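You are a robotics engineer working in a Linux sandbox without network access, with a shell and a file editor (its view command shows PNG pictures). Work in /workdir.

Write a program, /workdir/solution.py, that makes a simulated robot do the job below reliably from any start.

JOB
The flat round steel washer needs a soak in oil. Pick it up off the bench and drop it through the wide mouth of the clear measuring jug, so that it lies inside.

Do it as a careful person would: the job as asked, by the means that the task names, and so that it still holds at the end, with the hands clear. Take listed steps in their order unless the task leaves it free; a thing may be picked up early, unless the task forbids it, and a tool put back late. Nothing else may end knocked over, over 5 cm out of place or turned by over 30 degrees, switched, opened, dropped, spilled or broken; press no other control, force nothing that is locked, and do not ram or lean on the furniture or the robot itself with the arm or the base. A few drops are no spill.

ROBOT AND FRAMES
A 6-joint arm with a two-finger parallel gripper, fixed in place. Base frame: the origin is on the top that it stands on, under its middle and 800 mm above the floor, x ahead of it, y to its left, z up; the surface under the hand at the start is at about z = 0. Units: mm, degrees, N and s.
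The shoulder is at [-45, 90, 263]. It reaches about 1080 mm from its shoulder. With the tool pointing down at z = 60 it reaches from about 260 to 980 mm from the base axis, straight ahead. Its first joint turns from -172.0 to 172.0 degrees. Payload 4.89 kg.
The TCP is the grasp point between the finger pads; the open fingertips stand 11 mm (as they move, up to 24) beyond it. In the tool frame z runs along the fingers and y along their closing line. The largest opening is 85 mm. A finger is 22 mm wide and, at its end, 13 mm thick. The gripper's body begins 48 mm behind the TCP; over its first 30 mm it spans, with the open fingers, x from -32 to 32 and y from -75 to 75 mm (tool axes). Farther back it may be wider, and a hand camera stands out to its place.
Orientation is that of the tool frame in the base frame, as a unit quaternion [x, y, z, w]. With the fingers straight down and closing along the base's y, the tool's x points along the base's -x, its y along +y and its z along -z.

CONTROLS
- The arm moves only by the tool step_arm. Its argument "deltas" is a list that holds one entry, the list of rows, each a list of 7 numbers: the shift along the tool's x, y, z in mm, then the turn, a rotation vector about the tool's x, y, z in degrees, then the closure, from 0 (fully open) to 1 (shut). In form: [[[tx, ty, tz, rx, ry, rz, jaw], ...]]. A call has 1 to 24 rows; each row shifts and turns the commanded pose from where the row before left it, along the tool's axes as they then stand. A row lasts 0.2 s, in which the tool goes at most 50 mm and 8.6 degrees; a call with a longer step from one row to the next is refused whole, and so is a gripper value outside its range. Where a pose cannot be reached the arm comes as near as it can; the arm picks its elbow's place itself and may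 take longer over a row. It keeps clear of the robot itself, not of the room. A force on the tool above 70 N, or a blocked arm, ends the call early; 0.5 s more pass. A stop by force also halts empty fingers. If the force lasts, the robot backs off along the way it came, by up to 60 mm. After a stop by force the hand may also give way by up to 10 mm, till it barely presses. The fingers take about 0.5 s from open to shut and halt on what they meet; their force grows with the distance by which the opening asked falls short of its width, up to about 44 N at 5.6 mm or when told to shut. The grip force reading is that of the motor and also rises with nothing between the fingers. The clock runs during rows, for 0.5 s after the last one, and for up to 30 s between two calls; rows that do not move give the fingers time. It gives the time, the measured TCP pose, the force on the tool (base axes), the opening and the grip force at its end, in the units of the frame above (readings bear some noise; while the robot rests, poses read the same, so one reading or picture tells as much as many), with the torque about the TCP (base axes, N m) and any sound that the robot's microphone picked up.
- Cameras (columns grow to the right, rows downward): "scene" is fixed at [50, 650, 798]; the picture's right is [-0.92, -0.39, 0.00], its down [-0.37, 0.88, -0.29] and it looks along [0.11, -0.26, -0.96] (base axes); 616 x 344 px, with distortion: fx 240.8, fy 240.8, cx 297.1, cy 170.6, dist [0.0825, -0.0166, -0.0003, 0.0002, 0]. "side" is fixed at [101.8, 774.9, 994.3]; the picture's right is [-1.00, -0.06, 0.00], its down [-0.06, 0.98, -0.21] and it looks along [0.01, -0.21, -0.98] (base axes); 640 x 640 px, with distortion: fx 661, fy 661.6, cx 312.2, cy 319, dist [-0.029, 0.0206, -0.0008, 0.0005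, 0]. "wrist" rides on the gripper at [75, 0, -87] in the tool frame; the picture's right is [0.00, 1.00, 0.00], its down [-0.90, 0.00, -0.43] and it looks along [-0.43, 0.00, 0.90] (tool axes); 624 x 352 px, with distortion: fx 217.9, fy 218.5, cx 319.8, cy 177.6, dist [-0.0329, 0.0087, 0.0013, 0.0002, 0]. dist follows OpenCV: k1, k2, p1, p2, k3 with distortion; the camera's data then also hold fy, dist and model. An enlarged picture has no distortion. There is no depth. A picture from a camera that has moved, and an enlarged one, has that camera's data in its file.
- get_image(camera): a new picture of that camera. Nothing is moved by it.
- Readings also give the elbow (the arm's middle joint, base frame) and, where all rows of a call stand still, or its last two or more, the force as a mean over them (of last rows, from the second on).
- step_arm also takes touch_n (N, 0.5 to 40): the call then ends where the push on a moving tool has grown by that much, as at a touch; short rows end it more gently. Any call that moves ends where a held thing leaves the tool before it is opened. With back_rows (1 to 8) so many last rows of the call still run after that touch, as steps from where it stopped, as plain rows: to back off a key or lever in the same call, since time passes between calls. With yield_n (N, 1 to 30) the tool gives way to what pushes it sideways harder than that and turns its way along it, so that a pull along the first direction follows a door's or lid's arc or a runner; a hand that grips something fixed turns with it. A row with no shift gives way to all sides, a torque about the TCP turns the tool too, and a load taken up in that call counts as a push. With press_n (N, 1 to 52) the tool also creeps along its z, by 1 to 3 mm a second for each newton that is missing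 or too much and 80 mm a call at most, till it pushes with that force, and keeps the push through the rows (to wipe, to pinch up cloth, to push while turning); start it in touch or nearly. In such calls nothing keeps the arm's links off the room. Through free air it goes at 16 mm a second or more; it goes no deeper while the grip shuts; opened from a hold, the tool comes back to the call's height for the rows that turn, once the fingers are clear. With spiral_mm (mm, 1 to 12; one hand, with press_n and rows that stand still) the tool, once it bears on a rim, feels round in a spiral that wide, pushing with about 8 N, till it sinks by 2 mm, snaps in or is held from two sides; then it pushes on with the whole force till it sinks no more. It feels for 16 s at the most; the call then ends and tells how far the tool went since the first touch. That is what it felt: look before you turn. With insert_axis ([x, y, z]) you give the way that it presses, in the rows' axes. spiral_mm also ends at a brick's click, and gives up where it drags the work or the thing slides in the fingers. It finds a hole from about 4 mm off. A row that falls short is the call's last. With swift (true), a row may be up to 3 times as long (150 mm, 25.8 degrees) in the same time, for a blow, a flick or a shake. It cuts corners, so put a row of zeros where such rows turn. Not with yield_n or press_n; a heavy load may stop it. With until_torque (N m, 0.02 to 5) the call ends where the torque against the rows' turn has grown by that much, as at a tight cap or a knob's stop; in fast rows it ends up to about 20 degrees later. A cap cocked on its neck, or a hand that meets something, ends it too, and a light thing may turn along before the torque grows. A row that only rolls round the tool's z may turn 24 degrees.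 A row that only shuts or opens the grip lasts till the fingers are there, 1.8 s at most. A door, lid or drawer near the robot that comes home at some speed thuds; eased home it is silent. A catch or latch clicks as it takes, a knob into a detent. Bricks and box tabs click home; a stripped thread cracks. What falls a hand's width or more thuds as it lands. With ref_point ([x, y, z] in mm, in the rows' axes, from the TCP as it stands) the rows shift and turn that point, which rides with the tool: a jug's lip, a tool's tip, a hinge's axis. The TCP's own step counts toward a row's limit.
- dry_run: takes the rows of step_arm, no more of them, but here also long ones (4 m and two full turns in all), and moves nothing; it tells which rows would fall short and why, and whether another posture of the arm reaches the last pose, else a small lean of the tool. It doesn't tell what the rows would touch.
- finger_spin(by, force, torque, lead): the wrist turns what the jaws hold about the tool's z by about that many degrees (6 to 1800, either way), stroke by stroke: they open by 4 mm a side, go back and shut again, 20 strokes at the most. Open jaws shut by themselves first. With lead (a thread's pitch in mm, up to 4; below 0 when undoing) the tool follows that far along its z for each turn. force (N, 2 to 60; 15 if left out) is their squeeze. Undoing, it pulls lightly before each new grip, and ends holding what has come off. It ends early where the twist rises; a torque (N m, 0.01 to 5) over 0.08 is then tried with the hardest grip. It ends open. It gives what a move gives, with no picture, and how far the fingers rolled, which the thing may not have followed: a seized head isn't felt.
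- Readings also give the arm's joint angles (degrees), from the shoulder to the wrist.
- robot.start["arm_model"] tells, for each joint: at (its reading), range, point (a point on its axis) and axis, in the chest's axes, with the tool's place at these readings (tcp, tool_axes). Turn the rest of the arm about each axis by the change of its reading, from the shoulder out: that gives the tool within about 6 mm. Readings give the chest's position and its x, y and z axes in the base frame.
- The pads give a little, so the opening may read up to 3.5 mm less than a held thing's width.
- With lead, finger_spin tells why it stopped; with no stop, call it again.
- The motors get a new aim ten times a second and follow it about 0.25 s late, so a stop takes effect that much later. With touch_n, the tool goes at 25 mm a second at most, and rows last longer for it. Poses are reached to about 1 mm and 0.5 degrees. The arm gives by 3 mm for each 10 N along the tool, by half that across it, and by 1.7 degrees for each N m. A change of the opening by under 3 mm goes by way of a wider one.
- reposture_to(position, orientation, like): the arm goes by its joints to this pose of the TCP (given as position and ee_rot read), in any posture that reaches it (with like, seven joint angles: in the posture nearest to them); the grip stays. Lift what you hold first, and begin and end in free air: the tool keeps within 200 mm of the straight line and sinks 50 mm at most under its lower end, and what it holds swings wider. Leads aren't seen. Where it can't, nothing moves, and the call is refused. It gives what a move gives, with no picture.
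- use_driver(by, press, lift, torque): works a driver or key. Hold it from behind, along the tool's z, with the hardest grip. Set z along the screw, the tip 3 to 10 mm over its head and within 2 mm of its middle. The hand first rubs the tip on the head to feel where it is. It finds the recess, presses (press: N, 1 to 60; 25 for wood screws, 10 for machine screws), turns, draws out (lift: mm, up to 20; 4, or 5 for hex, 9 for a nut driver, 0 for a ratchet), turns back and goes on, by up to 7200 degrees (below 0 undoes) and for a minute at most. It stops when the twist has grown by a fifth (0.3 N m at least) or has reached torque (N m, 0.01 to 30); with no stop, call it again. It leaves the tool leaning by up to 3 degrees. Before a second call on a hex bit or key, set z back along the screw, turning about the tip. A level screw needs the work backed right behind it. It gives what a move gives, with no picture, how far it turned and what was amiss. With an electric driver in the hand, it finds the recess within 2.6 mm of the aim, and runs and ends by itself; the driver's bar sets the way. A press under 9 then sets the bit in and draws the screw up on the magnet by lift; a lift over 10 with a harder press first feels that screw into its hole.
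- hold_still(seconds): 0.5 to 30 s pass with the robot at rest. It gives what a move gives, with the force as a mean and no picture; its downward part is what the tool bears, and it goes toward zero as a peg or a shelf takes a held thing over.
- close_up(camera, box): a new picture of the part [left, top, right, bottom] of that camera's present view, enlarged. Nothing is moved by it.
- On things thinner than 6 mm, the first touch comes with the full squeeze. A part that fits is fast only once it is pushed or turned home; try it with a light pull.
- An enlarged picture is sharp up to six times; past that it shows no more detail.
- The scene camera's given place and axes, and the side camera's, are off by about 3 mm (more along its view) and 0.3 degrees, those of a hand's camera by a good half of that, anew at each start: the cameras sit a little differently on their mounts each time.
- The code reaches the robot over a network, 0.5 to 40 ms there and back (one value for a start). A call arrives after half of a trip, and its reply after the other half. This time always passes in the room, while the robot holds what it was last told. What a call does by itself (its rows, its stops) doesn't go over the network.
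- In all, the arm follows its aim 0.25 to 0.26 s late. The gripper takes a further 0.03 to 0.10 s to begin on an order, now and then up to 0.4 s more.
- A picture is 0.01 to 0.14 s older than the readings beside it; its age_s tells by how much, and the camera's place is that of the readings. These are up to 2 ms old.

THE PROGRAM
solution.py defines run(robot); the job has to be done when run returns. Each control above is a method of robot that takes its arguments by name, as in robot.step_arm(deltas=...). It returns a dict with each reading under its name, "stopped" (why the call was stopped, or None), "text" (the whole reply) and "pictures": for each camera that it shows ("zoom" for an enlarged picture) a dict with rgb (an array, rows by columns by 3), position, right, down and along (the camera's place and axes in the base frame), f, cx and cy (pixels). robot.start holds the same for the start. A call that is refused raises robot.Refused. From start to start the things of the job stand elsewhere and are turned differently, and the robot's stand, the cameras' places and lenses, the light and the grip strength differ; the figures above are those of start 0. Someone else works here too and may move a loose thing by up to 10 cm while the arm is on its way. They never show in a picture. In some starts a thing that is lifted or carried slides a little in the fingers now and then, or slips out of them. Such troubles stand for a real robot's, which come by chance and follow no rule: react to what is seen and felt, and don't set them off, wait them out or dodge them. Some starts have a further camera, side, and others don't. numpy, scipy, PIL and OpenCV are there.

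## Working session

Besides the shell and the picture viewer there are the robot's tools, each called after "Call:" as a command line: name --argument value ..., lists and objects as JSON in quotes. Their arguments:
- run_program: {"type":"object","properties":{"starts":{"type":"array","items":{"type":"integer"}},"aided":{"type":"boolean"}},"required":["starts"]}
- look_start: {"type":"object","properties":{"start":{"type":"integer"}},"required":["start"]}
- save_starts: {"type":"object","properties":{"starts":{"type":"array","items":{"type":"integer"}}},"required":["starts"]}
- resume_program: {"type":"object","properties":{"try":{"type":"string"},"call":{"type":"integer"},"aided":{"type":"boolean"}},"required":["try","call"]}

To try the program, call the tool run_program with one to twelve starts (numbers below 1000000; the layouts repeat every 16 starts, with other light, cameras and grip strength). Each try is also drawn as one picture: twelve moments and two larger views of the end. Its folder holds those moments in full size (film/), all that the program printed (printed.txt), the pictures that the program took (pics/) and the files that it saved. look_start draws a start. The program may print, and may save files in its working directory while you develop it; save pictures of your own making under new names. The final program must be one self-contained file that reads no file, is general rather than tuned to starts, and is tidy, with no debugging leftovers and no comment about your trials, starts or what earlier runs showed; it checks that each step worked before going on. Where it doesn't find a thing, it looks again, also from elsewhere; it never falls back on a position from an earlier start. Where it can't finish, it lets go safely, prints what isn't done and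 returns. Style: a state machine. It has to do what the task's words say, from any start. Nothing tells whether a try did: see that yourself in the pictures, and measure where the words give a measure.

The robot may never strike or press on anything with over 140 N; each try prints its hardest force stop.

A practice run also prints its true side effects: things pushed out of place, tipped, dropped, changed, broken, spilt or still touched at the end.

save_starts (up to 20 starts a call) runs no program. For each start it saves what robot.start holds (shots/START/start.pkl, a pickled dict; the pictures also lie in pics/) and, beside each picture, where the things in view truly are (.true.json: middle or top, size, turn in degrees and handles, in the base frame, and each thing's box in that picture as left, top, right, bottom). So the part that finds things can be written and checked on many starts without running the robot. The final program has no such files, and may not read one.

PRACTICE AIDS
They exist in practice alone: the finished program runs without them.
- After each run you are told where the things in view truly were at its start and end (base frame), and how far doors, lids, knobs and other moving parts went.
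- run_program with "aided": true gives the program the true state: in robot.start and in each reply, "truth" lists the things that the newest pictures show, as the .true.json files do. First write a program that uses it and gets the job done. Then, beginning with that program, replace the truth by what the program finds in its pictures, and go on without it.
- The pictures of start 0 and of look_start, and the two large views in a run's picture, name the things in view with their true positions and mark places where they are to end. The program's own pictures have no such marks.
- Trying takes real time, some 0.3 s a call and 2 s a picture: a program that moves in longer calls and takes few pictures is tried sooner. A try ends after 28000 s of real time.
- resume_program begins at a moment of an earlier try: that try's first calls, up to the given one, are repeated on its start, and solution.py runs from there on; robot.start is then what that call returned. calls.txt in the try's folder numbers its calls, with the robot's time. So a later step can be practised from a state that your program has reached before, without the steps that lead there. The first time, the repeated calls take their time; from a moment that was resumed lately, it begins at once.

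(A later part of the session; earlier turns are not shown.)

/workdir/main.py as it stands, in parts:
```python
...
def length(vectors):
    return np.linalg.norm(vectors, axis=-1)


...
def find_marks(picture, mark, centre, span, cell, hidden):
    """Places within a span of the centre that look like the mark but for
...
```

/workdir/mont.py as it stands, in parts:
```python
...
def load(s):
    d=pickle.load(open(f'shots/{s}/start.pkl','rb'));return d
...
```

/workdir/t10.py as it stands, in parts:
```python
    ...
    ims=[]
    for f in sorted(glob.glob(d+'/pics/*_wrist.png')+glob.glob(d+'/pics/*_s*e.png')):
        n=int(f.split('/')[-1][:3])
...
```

Call:
run_program --starts '[204,205,206,207,208,209,210,211,212,213,214,215]'

```text
start 204: the program ran to its end; ended at 173 s after 120 calls; force stops 0; side effects: none; picture: runs/075_start204/film.png
truly, at the start (base frame, mm): washer middle [230.0, 317.0, 1.0], turned -64.0 degrees; measuring jug middle [682.0, 366.0, 73.0], turned -140.0 degrees; lid thumb screw middle [579.0, 276.0, 69.0], turned -139.0 degrees; lid thumb screw middle [457.0, 169.0, 69.0], turned -139.0 degrees; module lid middle [555.0, 180.0, 70.0], turned -139.0 degrees; lid thumb screw middle [653.0, 191.0, 69.0], turned -139.0 degrees; lid thumb screw middle [531.0, 85.0, 69.0], turned -139.0 degrees; electronic module middle [547.0, 189.0, 30.0], turned -139.0 degrees
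truly, at the end (base frame, mm): washer middle [699.0, 378.0, 5.0], turned -58.0 degrees; measuring jug middle [682.0, 366.0, 73.0], turned -140.0 degrees; lid thumb screw middle [579.0, 276.0, 69.0], turned -139.0 degrees; lid thumb screw middle [653.0, 191.0, 69.0], turned -139.0 degrees; module lid middle [555.0, 180.0, 70.0], turned -139.0 degrees; lid thumb screw middle [928.0, 269.0, 69.0], turned -111.0 degrees; electronic module middle [547.0, 189.0, 30.0], turned -139.0 degrees; lid thumb screw middle [870.0, 118.0, 69.0], turned -111.0 degrees; module lid middle [951.0, 173.0, 70.0], turned -111.0 degrees; lid thumb screw middle [531.0, 85.0, 69.0], turned -139.0 degrees; electronic module middle [940.0, 178.0, 30.0], turned -111.0 degrees; lid thumb screw middle [1032.0, 229.0, 69.0], turned -111.0 degrees
truly, parts that move: left bench drawer slides from 0 (shut) to 360 (open) mm: 0 at the start, 0 to 0 on the way, 0 at the end; red nest clamp turns from -2 (shut) to 95 (open) degrees: 95 at the start, 95 to 95 on the way, 95 at the end; contact pins slides from 0 (shut) to 2 (open) mm: -0 at the start, -0 to -0 on the way, -0 at the end
Done: the washer lies in the jug.

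start 205: the program ran to its end; ended at 54 s after 42 calls; force stops 0; side effects: none; picture: runs/075_start205/film.png
truly, at the start (base frame, mm): washer middle [131.0, 721.0, 1.0], turned -1.0 degrees; measuring jug middle [179.0, 880.0, 73.0], turned 126.0 degrees; lid thumb screw middle [204.0, 443.0, 69.0], turned -94.0 degrees; lid thumb screw middle [215.0, 605.0, 69.0], turned -94.0 degrees; bolt middle [40.0, 437.0, 9.0], turned -90.0 degrees
truly, at the end (base frame, mm): washer middle [187.0, 868.0, 5.0], turned 6.0 degrees; measuring jug middle [179.0, 880.0, 73.0], turned 126.0 degrees; lid thumb screw middle [215.0, 605.0, 69.0], turned -94.0 degrees; lid thumb screw middle [466.0, 846.0, 69.0], turned -66.0 degrees; lid thumb screw middle [327.0, 597.0, 69.0], turned -94.0 degrees; module lid middle [265.0, 520.0, 70.0], turned -94.0 degrees; module lid middle [550.0, 795.0, 70.0], turned -66.0 degrees; lid thumb screw middle [568.0, 892.0, 69.0], turned -66.0 degrees; lid thumb screw middle [532.0, 698.0, 69.0], turned -66.0 degrees
Done: the washer lies in the jug.

start 206: the program ran to its end; ended at 91 s after 65 calls; force stops 0; side effects: none; picture: runs/075_start206/film.png
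truly, at the start (base frame, mm): washer middle [17.0, 536.0, 1.0], turned -84.0 degrees; measuring jug middle [151.0, 896.0, 73.0], turned -134.0 degrees
truly, at the end (base frame, mm): washer middle [160.0, 909.0, 5.0], turned -82.0 degrees; measuring jug middle [151.0, 896.0, 73.0], turned -134.0 degrees; lid thumb screw middle [416.0, 846.0, 69.0], turned -66.0 degrees; lid thumb screw middle [165.0, 605.0, 69.0], turned -94.0 degrees; lid thumb screw middle [277.0, 597.0, 69.0], turned -94.0 degrees; lid thumb screw middle [518.0, 892.0, 69.0], turned -66.0 degrees; module lid middle [500.0, 795.0, 70.0], turned -66.0 degrees; electronic module middle [489.0, 790.0, 30.0], turned -66.0 degrees
Done: the washer lies in the jug.

start 207: the program ran to its end; ended at 122 s after 90 calls; force stops 0; side effects: none; picture: runs/075_start207/film.png
truly, at the start (base frame, mm): washer middle [409.0, 503.0, 1.0], turned -33.0 degrees; measuring jug middle [809.0, 376.0, 73.0], turned -167.0 degrees; red nest clamp middle [234.0, -205.0, 222.0], turned to 95.0 degrees (shut -2.0, open 95.0); lid thumb screw middle [495.0, 50.0, 69.0], turned -139.0 degrees; lid thumb screw middle [422.0, 134.0, 69.0], turned -139.0 degrees; module lid middle [520.0, 145.0, 70.0], turned -139.0 degrees
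truly, at the end (base frame, mm): washer middle [824.0, 377.0, 5.0], turned -36.0 degrees; measuring jug middle [809.0, 376.0, 73.0], turned -167.0 degrees; lid thumb screw middle [892.0, 234.0, 69.0], turned -111.0 degrees; lid thumb screw middle [997.0, 194.0, 69.0], turned -111.0 degrees; module lid middle [916.0, 138.0, 70.0], turned -111.0 degrees; lid thumb screw middle [834.0, 82.0, 69.0], turned -111.0 degrees; electronic module middle [904.0, 142.0, 30.0], turned -111.0 degrees; lid thumb screw middle [618.0, 156.0, 69.0], turned -139.0 degrees; lid thumb screw middle [544.0, 240.0, 69.0], turned -139.0 degrees; lid thumb screw middle [939.0, 42.0, 69.0], turned -111.0 degrees; module lid middle [520.0, 145.0, 70.0], turned -139.0 degrees
truly, parts that move: red nest clamp turns from -2 (shut) to 95 (open) degrees: 95 at the start, 95 to 95 on the way, 95 at the end; left bench drawer slides from 0 (shut) to 360 (open) mm: 0 at the start, 0 to 0 on the way, 0 at the end
Done: the washer lies in the jug.

start 208: the program ran to its end; ended at 60 s after 48 calls; force stops 0; side effects: none; picture: runs/075_start208/film.png
truly, at the start (base frame, mm): washer middle [-4.0, 626.0, 1.0], turned 160.0 degrees; measuring jug middle [220.0, 818.0, 73.0], turned 12.0 degrees; lid thumb screw middle [315.0, 485.0, 69.0], turned -94.0 degrees; red nest clamp middle [310.0, 121.0, 222.0], turned to 95.0 degrees (shut -2.0, open 95.0); lid thumb screw middle [204.0, 493.0, 69.0], turned -94.0 degrees; module lid middle [265.0, 570.0, 70.0], turned -94.0 degrees; lid thumb screw middle [327.0, 647.0, 69.0], turned -94.0 degrees; electronic module middle [253.0, 571.0, 30.0], turned -94.0 degrees; lid thumb screw middle [215.0, 655.0, 69.0],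 turned -94.0 degrees; ink pad middle [510.0, 485.0, 8.0], turned -90.0 degrees; bench scale tare button middle [472.0, 238.0, 19.0], slid to -0.0 (shut 0.0, open 2.0); bench scale middle [560.0, 300.0, 9.0], turned -90.0 degrees
truly, at the end (base frame, mm): washer middle [205.0, 817.0, 5.0], turned 162.0 degrees; measuring jug middle [220.0, 818.0, 73.0], turned 12.0 degrees; lid thumb screw middle [215.0, 655.0, 69.0], turned -94.0 degrees; lid thumb screw middle [327.0, 647.0, 69.0], turned -94.0 degrees; module lid middle [265.0, 570.0, 70.0], turned -94.0 degrees; lid thumb screw middle [466.0, 896.0, 69.0], turned -66.0 degrees; electronic module middle [253.0, 571.0, 30.0], turned -94.0 degrees; lid thumb screw middle [204.0, 493.0, 69.0], turned -94.0 degrees; lid thumb screw middle [532.0, 748.0, 69.0], turned -66.0 degrees; bolt middle [75.0, 550.0, 9.0], turned -90.0 degrees; module lid middle [550.0, 845.0, 70.0], turned -66.0 degrees; lid thumb screw middle [315.0, 485.0, 69.0], turned -94.0 degrees; electronic module middle [539.0, 840.0, 30.0], turned -66.0 degrees; lid thumb screw middle [568.0, 942.0, 69.0], turned -66.0 degrees
truly, parts that move: red nest clamp turns from -2 (shut) to 95 (open) degrees: 95 at the start, 95 to 95 on the way, 95 at the end; bench scale tare button slides from 0 (shut) to 2 (open) mm: -0 at the start, -0 to -0 on the way, -0 at the end; left bench drawer slides from 0 (shut) to 360 (open) mm: 0 at the start, 0 to 0 on the way, 0 at the end
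Done: the washer lies in the jug.

start 209: the program ran to its end; ended at 129 s after 100 calls; force stops 0; side effects: none; picture: runs/075_start209/film.png
truly, at the start (base frame, mm): washer middle [-20.0, 744.0, 1.0], turned 11.0 degrees; measuring jug middle [118.0, 785.0, 73.0], turned -114.0 degrees; lid thumb screw middle [165.0, 555.0, 69.0], turned -94.0 degrees; module lid middle [215.0, 470.0, 70.0], turned -94.0 degrees; bolt middle [-10.0, 571.0, 9.0], turned -90.0 degrees; lid thumb screw middle [277.0, 547.0, 69.0], turned -94.0 degrees; lid thumb screw middle [154.0, 393.0, 69.0], turned -94.0 degrees; electronic module middle [203.0, 471.0, 30.0], turned -94.0 degrees
truly, at the end (base frame, mm): washer middle [132.0, 807.0, 5.0], turned 2.0 degrees; measuring jug middle [126.0, 791.0, 73.0], turned -108.0 degrees; lid thumb screw middle [165.0, 555.0, 69.0], turned -94.0 degrees; lid thumb screw middle [416.0, 796.0, 69.0], turned -66.0 degrees; lid thumb screw middle [277.0, 547.0, 69.0], turned -94.0 degrees; bolt middle [-10.0, 571.0, 9.0], turned -90.0 degrees; module lid middle [215.0, 470.0, 70.0], turned -94.0 degrees; module lid middle [500.0, 745.0, 70.0], turned -66.0 degrees; lid thumb screw middle [482.0, 648.0, 69.0], turned -66.0 degrees; electronic module middle [203.0, 471.0, 30.0], turned -94.0 degrees; lid thumb screw middle [518.0, 842.0, 69.0], turned -66.0 degrees
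Done: the washer lies in the jug.

start 210: the program ran to its end; ended at 65 s after 48 calls; force stops 0; side effects: none; picture: runs/075_start210/film.png
truly, at the start (base frame, mm): washer middle [345.0, 405.0, 1.0], turned 115.0 degrees; measuring jug middle [700.0, 312.0, 73.0], turned 80.0 degrees; lid thumb screw middle [495.0, 50.0, 69.0], turned -139.0 degrees; module lid middle [520.0, 145.0, 70.0], turned -139.0 degrees; lid thumb screw middle [618.0, 156.0, 69.0], turned -139.0 degrees; lid thumb screw middle [422.0, 134.0, 69.0], turned -139.0 degrees; lid thumb screw middle [544.0, 240.0, 69.0], turned -139.0 degrees; electronic module middle [512.0, 154.0, 30.0], turned -139.0 degrees; lid thumb screw middle [834.0, 82.0, 69.0], turned -111.0 degrees
truly, at the end (base frame, mm): washer middle [698.0, 297.0, 5.0], turned 103.0 degrees; measuring jug middle [700.0, 312.0, 73.0], turned 80.0 degrees; lid thumb screw middle [618.0, 156.0, 69.0], turned -139.0 degrees; lid thumb screw middle [544.0, 240.0, 69.0], turned -139.0 degrees; module lid middle [520.0, 145.0, 70.0], turned -139.0 degrees; lid thumb screw middle [834.0, 82.0, 69.0], turned -111.0 degrees; module lid middle [916.0, 138.0, 70.0], turned -111.0 degrees; electronic module middle [512.0, 154.0, 30.0], turned -139.0 degrees; electronic module middle [904.0, 142.0, 30.0], turned -111.0 degrees; lid thumb screw middle [422.0, 134.0, 69.0], turned -139.0 degrees; lid thumb screw middle [939.0, 42.0, 69.0], turned -111.0 degrees
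truly, parts that move: left bench drawer slides from 0 (shut) to 360 (open) mm: 0 at the start, 0 to 0 on the way, 0 at the end
Done: the washer lies in the jug.

start 211: the program ran to its end; ended at 77 s after 59 calls; force stops 0; side effects: none; picture: runs/075_start211/film.png
truly, at the start (base frame, mm): washer middle [56.0, 450.0, 1.0], turned 45.0 degrees; measuring jug middle [265.0, 754.0, 73.0], turned 171.0 degrees; bolt middle [8.0, 500.0, 9.0], turned -90.0 degrees; lid thumb screw middle [204.0, 443.0, 69.0], turned -94.0 degrees; lid thumb screw middle [215.0, 605.0, 69.0], turned -94.0 degrees
truly, at the end (base frame, mm): washer middle [278.0, 753.0, 5.0], turned 45.0 degrees; measuring jug middle [265.0, 754.0, 73.0], turned 171.0 degrees; lid thumb screw middle [215.0, 605.0, 69.0], turned -94.0 degrees; lid thumb screw middle [327.0, 597.0, 69.0], turned -94.0 degrees; lid thumb screw middle [466.0, 846.0, 69.0], turned -66.0 degrees; module lid middle [265.0, 520.0, 70.0], turned -94.0 degrees; lid thumb screw middle [532.0, 698.0, 69.0], turned -66.0 degrees; module lid middle [550.0, 795.0, 70.0], turned -66.0 degrees; electronic module middle [253.0, 521.0, 30.0], turned -94.0 degrees; electronic module middle [539.0, 790.0, 30.0], turned -66.0 degrees; lid thumb screw middle [204.0, 443.0, 69.0], turned -94.0 degrees; lid thumb screw middle [568.0, 892.0, 69.0], turned -66.0 degrees; lid thumb screw middle [315.0, 435.0, 69.0], turned -94.0 degrees; lid thumb screw middle [634.0, 744.0, 69.0], turned -66.0 degrees
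truly, parts that move: left bench drawer slides from 0 (shut) to 360 (open) mm: 0 at the start, 0 to 0 on the way, 0 at the end; contact pins slides from 0 (shut) to 2 (open) mm: -0 at the start, -0 to -0 on the way, -0 at the end
Done: the washer lies in the jug.

start 212: the program ran to its end; ended at 85 s after 58 calls; force stops 0; side effects: none; picture: runs/075_start212/film.png
truly, at the start (base frame, mm): washer middle [358.0, 488.0, 1.0], turned -147.0 degrees; measuring jug middle [712.0, 503.0, 73.0], turned 114.0 degrees; lid thumb screw middle [422.0, 205.0, 69.0], turned -139.0 degrees; module lid middle [520.0, 216.0, 70.0], turned -139.0 degrees; lid thumb screw middle [495.0, 120.0, 69.0], turned -139.0 degrees; lid thumb screw middle [544.0, 311.0, 69.0], turned -139.0 degrees; electronic module middle [512.0, 225.0, 30.0], turned -139.0 degrees; lid thumb screw middle [618.0, 227.0, 69.0], turned -139.0 degrees; red nest clamp middle [234.0, -134.0, 222.0], turned to 95.0 degrees (shut -2.0, open 95.0); bolt middle [414.0, 428.0, 9.0], turned -135.0 degrees
truly, at the end (base frame, mm): washer middle [720.0, 492.0, 5.0], turned -158.0 degrees; measuring jug middle [712.0, 503.0, 73.0], turned 114.0 degrees; lid thumb screw middle [544.0, 311.0, 69.0], turned -139.0 degrees; lid thumb screw middle [892.0, 304.0, 69.0], turned -111.0 degrees; lid thumb screw middle [618.0, 227.0, 69.0], turned -139.0 degrees; module lid middle [520.0, 216.0, 70.0], turned -139.0 degrees; module lid middle [916.0, 209.0, 70.0], turned -111.0 degrees; lid thumb screw middle [834.0, 153.0, 69.0], turned -111.0 degrees; bolt middle [414.0, 428.0, 9.0], turned -135.0 degrees; lid thumb screw middle [997.0, 264.0, 69.0], turned -111.0 degrees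; electronic module middle [905.0, 213.0, 30.0], turned -111.0 degrees; electronic module middle [512.0, 225.0, 30.0], turned -139.0 degrees
truly, parts that move: red nest clamp turns from -2 (shut) to 95 (open) degrees: 95 at the start, 95 to 95 on the way, 95 at the end; left bench drawer slides from 0 (shut) to 360 (open) mm: 0 at the start, 0 to 0 on the way, 0 at the end
Done: the washer lies in the jug.

start 213: the program ran to its end; ended at 101 s after 67 calls; force stops 0; side effects: none; picture: runs/075_start213/film.png
truly, at the start (base frame, mm): washer middle [370.0, 524.0, 1.0], turned 47.0 degrees; measuring jug middle [744.0, 539.0, 73.0], turned 89.0 degrees
truly, at the end (base frame, mm): washer middle [746.0, 528.0, 5.0], turned 44.0 degrees; measuring jug middle [744.0, 539.0, 73.0], turned 89.0 degrees; lid thumb screw middle [892.0, 304.0, 69.0], turned -111.0 degrees; lid thumb screw middle [544.0, 311.0, 69.0], turned -139.0 degrees; lid thumb screw middle [618.0, 227.0, 69.0], turned -139.0 degrees; lid thumb screw middle [997.0, 264.0, 69.0], turned -111.0 degrees; module lid middle [916.0, 209.0, 70.0], turned -111.0 degrees; module lid middle [520.0, 216.0, 70.0], turned -139.0 degrees
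truly, parts that move: left bench drawer slides from 0 (shut) to 360 (open) mm: 0 at the start, 0 to 0 on the way, 0 at the end
Done: the washer lies in the jug.

start 214: the program ran to its end; ended at 70 s after 57 calls; force stops 0; side effects: none; picture: runs/075_start214/film.png
truly, at the start (base frame, mm): washer middle [30.0, 850.0, 1.0], turned 92.0 degrees; measuring jug middle [305.0, 821.0, 73.0], turned 107.0 degrees
truly, at the end (base frame, mm): washer middle [309.0, 807.0, 5.0], turned 96.0 degrees; measuring jug middle [305.0, 821.0, 73.0], turned 107.0 degrees; lid thumb screw middle [327.0, 647.0, 69.0], turned -94.0 degrees; lid thumb screw middle [215.0, 655.0, 69.0], turned -94.0 degrees; lid thumb screw middle [466.0, 896.0, 69.0], turned -66.0 degrees; lid thumb screw middle [532.0, 748.0, 69.0], turned -66.0 degrees; module lid middle [265.0, 570.0, 70.0], turned -94.0 degrees; module lid middle [550.0, 845.0, 70.0], turned -66.0 degrees; electronic module middle [539.0, 840.0, 30.0], turned -66.0 degrees; electronic module middle [253.0, 571.0, 30.0], turned -94.0 degrees; lid thumb screw middle [315.0, 485.0, 69.0], turned -94.0 degrees; lid thumb screw middle [634.0, 794.0, 69.0], turned -66.0 degrees; lid thumb screw middle [203.0, 493.0, 69.0], turned -94.0 degrees; bolt middle [40.0, 604.0, 9.0], turned -90.0 degrees
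Done: the washer lies in the jug.

start 215: the program ran to its end; ended at 72 s after 54 calls; force stops 0; side effects: none; picture: runs/075_start215/film.png
truly, at the start (base frame, mm): washer middle [-15.0, 719.0, 1.0], turned 38.0 degrees; measuring jug middle [167.0, 782.0, 73.0], turned -66.0 degrees; lid thumb screw middle [215.0, 605.0, 69.0], turned -94.0 degrees; lid thumb screw middle [203.0, 443.0, 69.0], turned -94.0 degrees; module lid middle [265.0, 520.0, 70.0], turned -94.0 degrees; lid thumb screw middle [327.0, 597.0, 69.0], turned -94.0 degrees; lid thumb screw middle [315.0, 435.0, 69.0], turned -94.0 degrees
truly, at the end (base frame, mm): washer middle [164.0, 794.0, 5.0], turned 39.0 degrees; measuring jug middle [167.0, 782.0, 73.0], turned -66.0 degrees; lid thumb screw middle [215.0, 605.0, 69.0], turned -94.0 degrees; lid thumb screw middle [327.0, 597.0, 69.0], turned -94.0 degrees; module lid middle [265.0, 520.0, 70.0], turned -94.0 degrees; lid thumb screw middle [466.0, 846.0, 69.0], turned -66.0 degrees; electronic module middle [253.0, 521.0, 30.0], turned -94.0 degrees; lid thumb screw middle [203.0, 443.0, 69.0], turned -94.0 degrees; lid thumb screw middle [532.0, 698.0, 69.0], turned -66.0 degrees
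truly, parts that move: left bench drawer slides from 0 (shut) to 360 (open) mm: 0 at the start, 0 to 0 on the way, 0 at the end
Done: the washer lies in the jug.
```

View /workdir/runs/075_start209/film.png

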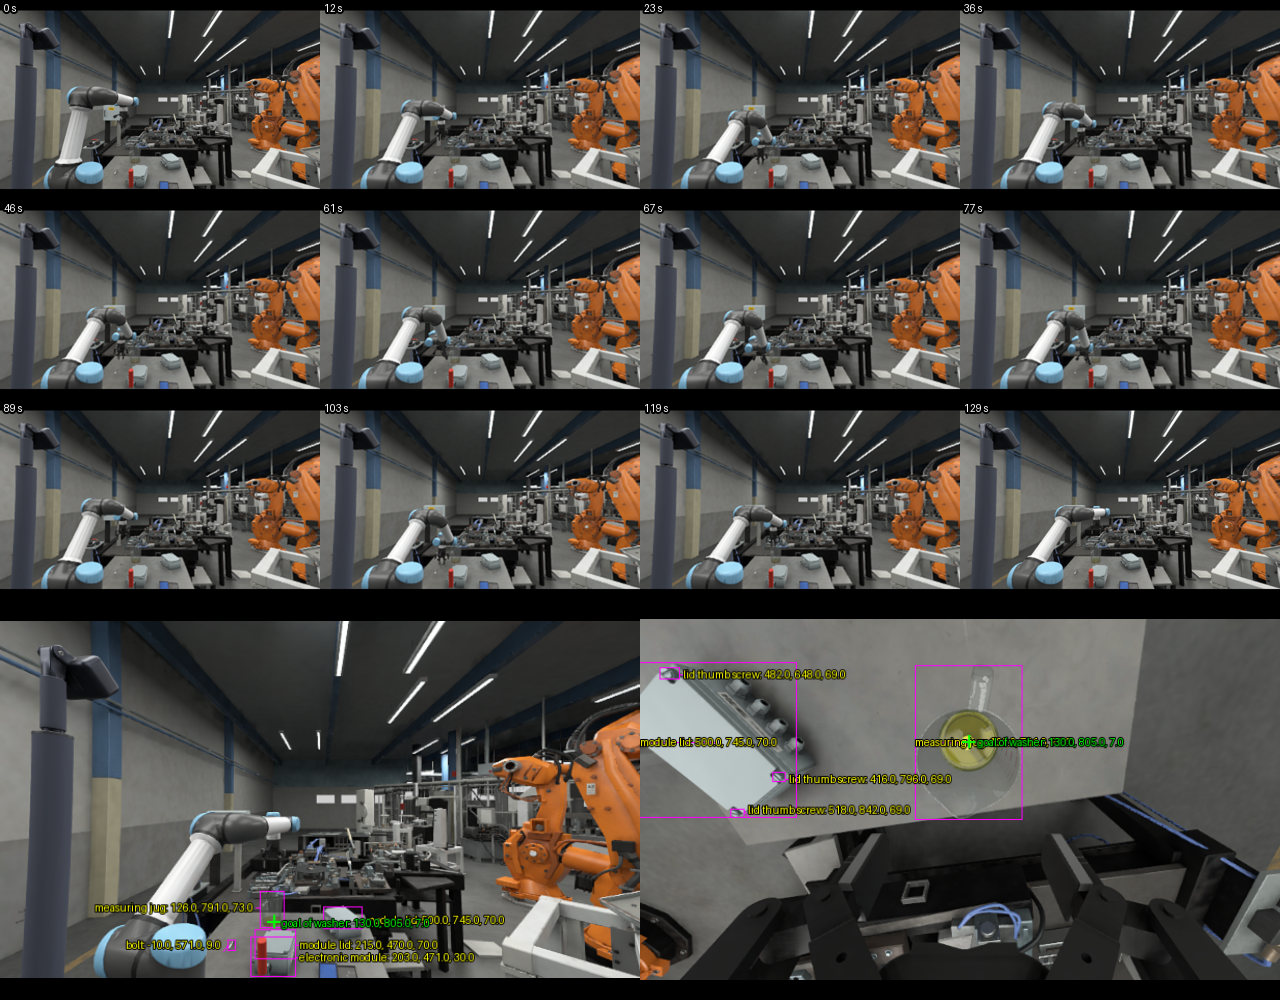

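```bash
cd /workdir && cat runs/075_start209/calls.txt | awk '{printf "%s:%s:%s ", $1,$2,$4}'; echo; python3 - <<'EOF'
import json,glob,os,numpy as np
for d in sorted(glob.glob('runs/075_*')):
    c=open(d+'/calls.txt').read()
    low=0
    for j in sorted(glob.glob(d+'/pics/*_wrist.json')):
        p=json.load(open(j))['position']
        if p[2]<200: low+=1
        if d.endswith('209'): print('   ',os.path.basename(j),np.round(p), np.round(json.load(open(j))['along'],2))
    print(d,'low looks',low,'hold_still',c.count('hold_still'))
EOF
```

```text
1:0.1:get_image 2:0.4:close_up 3:2.4:close_up 4:2.9:get_image 5:3.2:close_up 6:6.1:step_arm 7:7.7:step_arm 8:7.7:get_image 9:7.7:close_up 10:9.4:step_arm 11:9.4:get_image 12:9.6:close_up 13:9.9:close_up 14:11.5:step_arm 15:12.7:step_arm 16:18.0:step_arm 17:18.9:step_arm 18:19.0:get_image 19:19.0:close_up 20:21.1:step_arm 21:23.4:step_arm 22:24.2:step_arm 23:25.1:step_arm 24:26.1:step_arm 25:27.2:step_arm 26:28.3:step_arm 27:29.6:step_arm 28:31.8:step_arm 29:32.8:hold_still 30:33.7:step_arm 31:35.6:step_arm 32:36.8:step_arm 33:37.7:step_arm 34:37.7:get_image 35:37.9:close_up 36:38.2:close_up 37:39.7:step_arm 38:40.8:step_arm 39:46.2:step_arm 40:47.1:step_arm 41:47.1:get_image 42:47.2:close_up 43:49.4:step_arm 44:50.5:step_arm 45:51.6:step_arm 46:51.7:get_image 47:51.8:close_up 48:52.2:close_up 49:54.8:step_arm 50:56.1:step_arm 51:61.4:step_arm 52:62.8:step_arm 53:66.8:step_arm 54:69.5:step_arm 55:71.1:step_arm 56:71.8:step_arm 57:72.7:step_arm 58:73.8:step_arm 59:75.2:step_arm 60:76.4:step_arm 61:77.3:step_arm 62:78.0:step_arm 63:82.0:step_arm 64:82.9:step_arm 65:85.2:step_arm 66:86.6:step_arm 67:89.2:step_arm 68:89.2:get_image 69:89.3:close_up 70:89.7:close_up 71:91.2:step_arm 72:92.3:step_arm 73:97.6:step_arm 74:98.6:step_arm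 75:98.6:get_image 76:98.6:close_up 77:100.7:step_arm 78:102.8:step_arm 79:103.5:step_arm 80:104.4:step_arm 81:105.4:step_arm 82:107.0:step_arm 83:108.2:step_arm 84:109.7:step_arm 85:110.4:step_arm 86:113.6:step_arm 87:118.9:step_arm 88:120.6:step_arm 89:120.6:get_image 90:120.7:close_up 91:123.3:step_arm 92:124.0:step_arm 93:125.1:step_arm 94:126.2:step_arm 95:127.2:step_arm 96:127.2:get_image 97:127.3:close_up 98:127.8:close_up 99:128.7:step_arm 100:129.5:step_arm 
runs/075_start204 low looks 4 hold_still 1
runs/075_start205 low looks 1 hold_still 0
runs/075_start206 low looks 2 hold_still 0
runs/075_start207 low looks 3 hold_still 0
runs/075_start208 low looks 1 hold_still 0
    000_wrist.json [-32. 611. 491.] [ 0.43  0.   -0.9 ]
    001_wrist.json [-32. 611. 491.] [ 0.43  0.   -0.9 ]
    009_wrist.json [109. 722. 348.] [ 0.07  0.43 -0.9 ]
    012_wrist.json [-14. 671. 346.] [-0.01  0.44 -0.9 ]
    021_wrist.json [-28. 675. 148.] [ 0.07  0.43 -0.9 ]
    040_wrist.json [-17. 672. 348.] [-0.01  0.43 -0.9 ]
    049_wrist.json [-14. 674. 145.] [-0.    0.43 -0.9 ]
    055_wrist.json [ 70. 659. 347.] [ 0.04  0.43 -0.9 ]
    083_wrist.json [  1. 660. 347.] [-0.01  0.43 -0.9 ]
    091_wrist.json [ -0. 660. 148.] [ 0.    0.44 -0.9 ]
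    108_wrist.json [128. 729. 272.] [-0.    0.43 -0.9 ]
    116_wrist.json [121. 737. 348.] [ 0.07  0.42 -0.9 ]
runs/075_start209 low looks 3 hold_still 1
runs/075_start210 low looks 1 hold_still 0
runs/075_start211 low looks 2 hold_still 0
runs/075_start212 low looks 2 hold_still 0
runs/075_start213 low looks 2 hold_still 1
runs/075_start214 low looks 2 hold_still 0
runs/075_start215 low looks 2 hold_still 0
```

```bash
cd /workdir && cat > t209.py <<'EOF'
import json,numpy as np,cv2
from PIL import Image
import main as m
d='runs/075_start209/pics/'
ims=[]
for n in ['009','012','040','049','055','083','108','116']:
    p=json.load(open(d+n+'_wrist.json')); p['rgb']=np.array(Image.open(d+n+'_wrist.png').convert('RGB'))
    for k in ('position','right','down','along'): p[k]=np.array(p[k])
    j=m.find_marks(p,m.OIL,np.array([124,798.]),100,2,0)[:1]; w=m.find_marks(p,m.WASHER,np.array([50,760.]),150,1,0)[:1]
    print(n,[(round(s,2),x.round()) for s,x in j],[(round(s,2),x.round()) for s,x in w])
    if n in('040','049','055','083'): ims.append(cv2.putText(p['rgb'].copy(),n,(5,20),0,.7,(255,255,0),2))
Image.fromarray(np.vstack([np.hstack(ims[:2]),np.hstack(ims[2:])])).save('m209.png')
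f='runs/075_start209/film/'
import glob
fs=sorted(glob.glob(f+'*'))[4:9]; print(fs)
a=[np.array(Image.open(x).convert('RGB')) for x in fs]; print(a[0].shape)
h,w=a[0].shape[:2]
Image.fromarray(np.hstack([cv2.resize(x[int(.52*h):int(.95*h),int(.30*w):int(.52*w)],None,fx=2,fy=2) for x in a])).save('m209b.png')
EOF
python3 t209.py
```

```text
009 [(np.float64(0.88), array([127., 801.]))] [(np.float64(0.98), array([-17., 746.]))]
012 [(np.float64(0.77), array([125., 801.]))] [(np.float64(0.97), array([-18., 745.]))]
040 [(np.float64(0.77), array([125., 801.]))] [(np.float64(0.97), array([-16., 745.]))]
049 [(np.float64(0.87), array([125., 797.]))] [(np.float64(0.89), array([ 77., 732.]))]
055 [(np.float64(0.77), array([127., 803.]))] [(np.float64(0.95), array([ 79., 732.]))]
083 [(np.float64(0.79), array([131., 809.]))] [(np.float64(0.96), array([ -1., 732.]))]
108 [(np.float64(0.88), array([133., 809.]))] [(np.float64(0.5), array([103., 794.]))]
116 [(np.float64(0.87), array([131., 807.]))] [(np.float64(0.8), array([134., 810.]))]
['runs/075_start209/film/04_46s.png', 'runs/075_start209/film/05_61s.png', 'runs/075_start209/film/06_67s.png', 'runs/075_start209/film/07_77s.png', 'runs/075_start209/film/08_89s.png']
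(400, 640, 3)
```

View /workdir/m209.png

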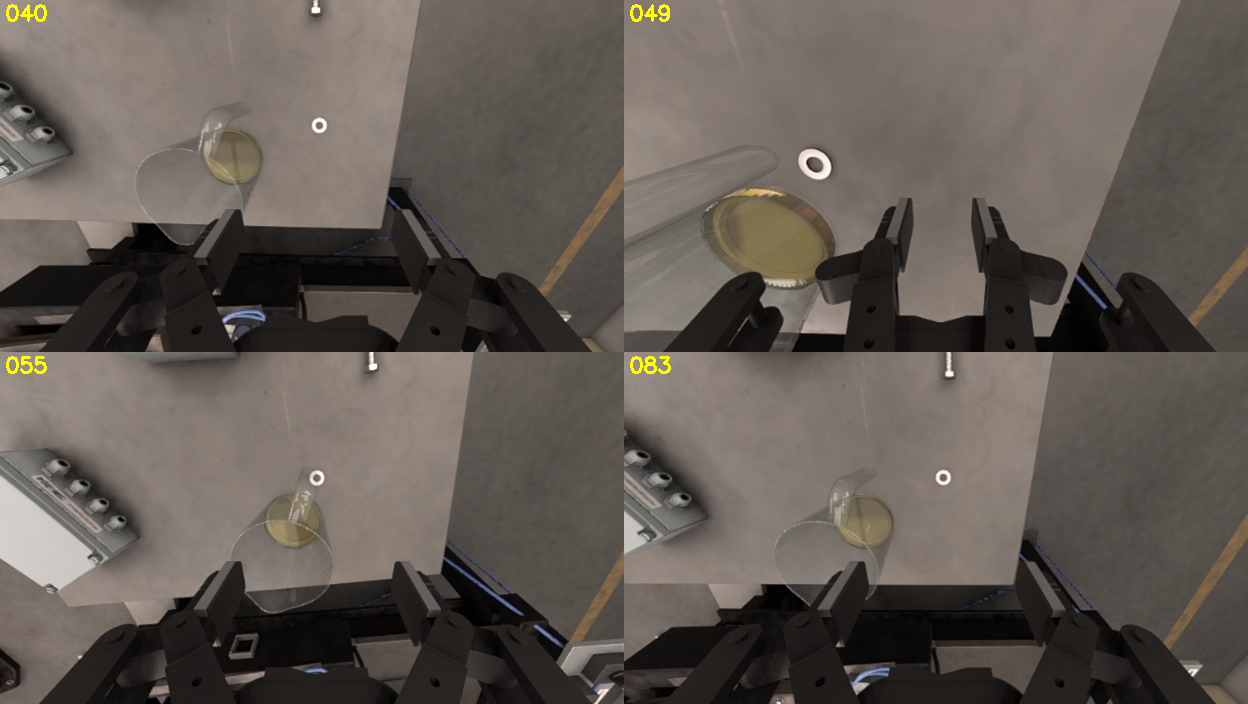

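View /workdir/m209b.png

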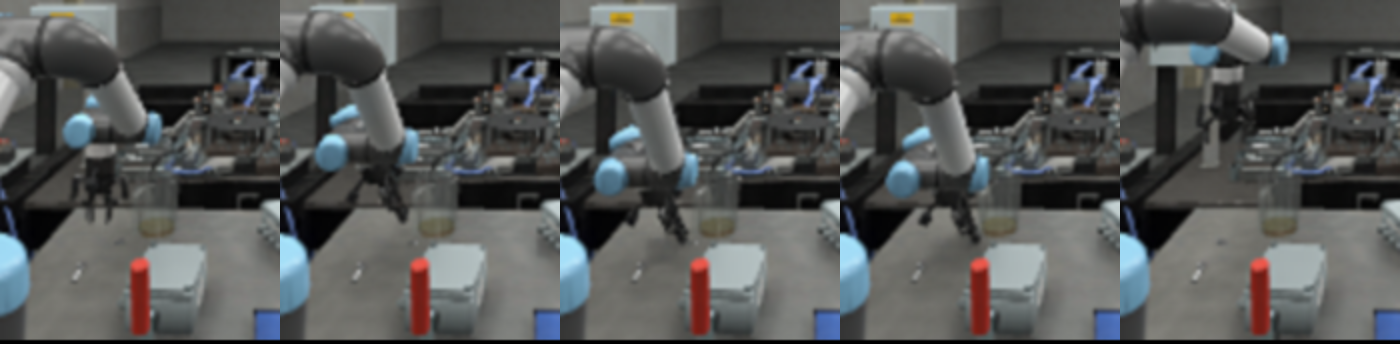

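```bash
cd /workdir && cat > tsum.py <<'EOF'
import json,glob,numpy as np,hashlib
from PIL import Image
import main as m
def load(j):
    p=json.load(open(j)); p['rgb']=np.array(Image.open(j[:-4]+'png').convert('RGB'))
    for k in ('position','right','down','along'): p[k]=np.array(p[k])
    return p
rep=0
for d in sorted(glob.glob('runs/07[015]_*')):
    assert hashlib.md5(open(d+'/solution.py','rb').read()).hexdigest().startswith('7776d515')
    ps=[load(j) for j in sorted(glob.glob(d+'/pics/*_wrist.json'))]
    low=sum(p['position'][2]<200 for p in ps); rep+=low>1
    looks=[p for p in ps if 320<p['position'][2]<390]
    a=m.find_marks(looks[0],m.OIL,looks[0]['position'][:2],200,2,0)[0][1]
    b=m.find_marks(looks[-1],m.OIL,a,120,2,0)[0][1]
    calls=[l.split() for l in open(d+'/calls.txt')]
    pat=[]
    for i,c in enumerate(calls):
        if c[3]=='hold_still':
            nxt=[]
            for k in range(i+1,len(calls)):
                if calls[k][3]!='step_arm': break
                nxt.append(round(float(calls[k][1])-float(calls[k-1][1]),1))
            pat.append((c[1],nxt))
    print(d[5:],'approaches',low,'jug shift',round(float(m.length(a-b))),pat)
print('repeated',rep)
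EOF
python3 tsum.py; md5sum solution.py main.py; python3 -m pyflakes solution.py 2>&1 | head -3; grep -nE "open\(|pickle|truth|start [0-9]|run [0-9]" solution.py
```

```text
070_start170 approaches 2 jug shift 1 []
070_start171 approaches 2 jug shift 1 [('51.9', [0.9, 0.8, 1.1, 2.8]), ('91.0', [1.0, 1.1, 0.8])]
070_start172 approaches 5 jug shift 1 [('102.2', [3.9, 0.9, 2.4, 1.6, 4.3])]
070_start173 approaches 3 jug shift 1 []
070_start174 approaches 2 jug shift 1 []
070_start175 approaches 1 jug shift 1 []
070_start176 approaches 3 jug shift 1 [('39.0', [0.9, 1.9, 1.1, 0.7])]
070_start177 approaches 1 jug shift 1 []
070_start178 approaches 1 jug shift 1 []
070_start179 approaches 2 jug shift 1 []
070_start180 approaches 1 jug shift 1 []
070_start181 approaches 1 jug shift 1 []
071_start182 approaches 1 jug shift 1 []
071_start183 approaches 5 jug shift 1 [('94.3', [1.0, 1.1, 1.1, 0.9])]
071_start184 approaches 1 jug shift 1 []
071_start185 approaches 2 jug shift 1 []
071_start186 approaches 2 jug shift 1 []
071_start187 approaches 1 jug shift 5 [('59.1', [0.9, 1.1, 2.9])]
071_start188 approaches 1 jug shift 1 []
071_start189 approaches 1 jug shift 1 []
071_start190 approaches 2 jug shift 1 []
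071_start191 approaches 3 jug shift 1 []
071_start192 approaches 1 jug shift 1 []
071_start193 approaches 1 jug shift 3 []
075_start204 approaches 4 jug shift 1 [('72.0', [1.4, 2.3, 1.1, 4.0])]
075_start205 approaches 1 jug shift 1 []
075_start206 approaches 2 jug shift 1 []
075_start207 approaches 3 jug shift 1 []
075_start208 approaches 1 jug shift 1 []
075_start209 approaches 3 jug shift 6 [('32.8', [0.9, 1.9, 1.2, 0.9])]
075_start210 approaches 1 jug shift 1 []
075_start211 approaches 2 jug shift 1 []
075_start212 approaches 2 jug shift 1 []
075_start213 approaches 2 jug shift 1 [('40.4', [1.0, 1.9, 1.2, 2.9])]
075_start214 approaches 2 jug shift 1 []
075_start215 approaches 2 jug shift 1 []
repeated 21
7776d5153d34895dc88809bc79d2dd4d  solution.py
7776d5153d34895dc88809bc79d2dd4d  main.py
python3.13: No module named pyflakes
```

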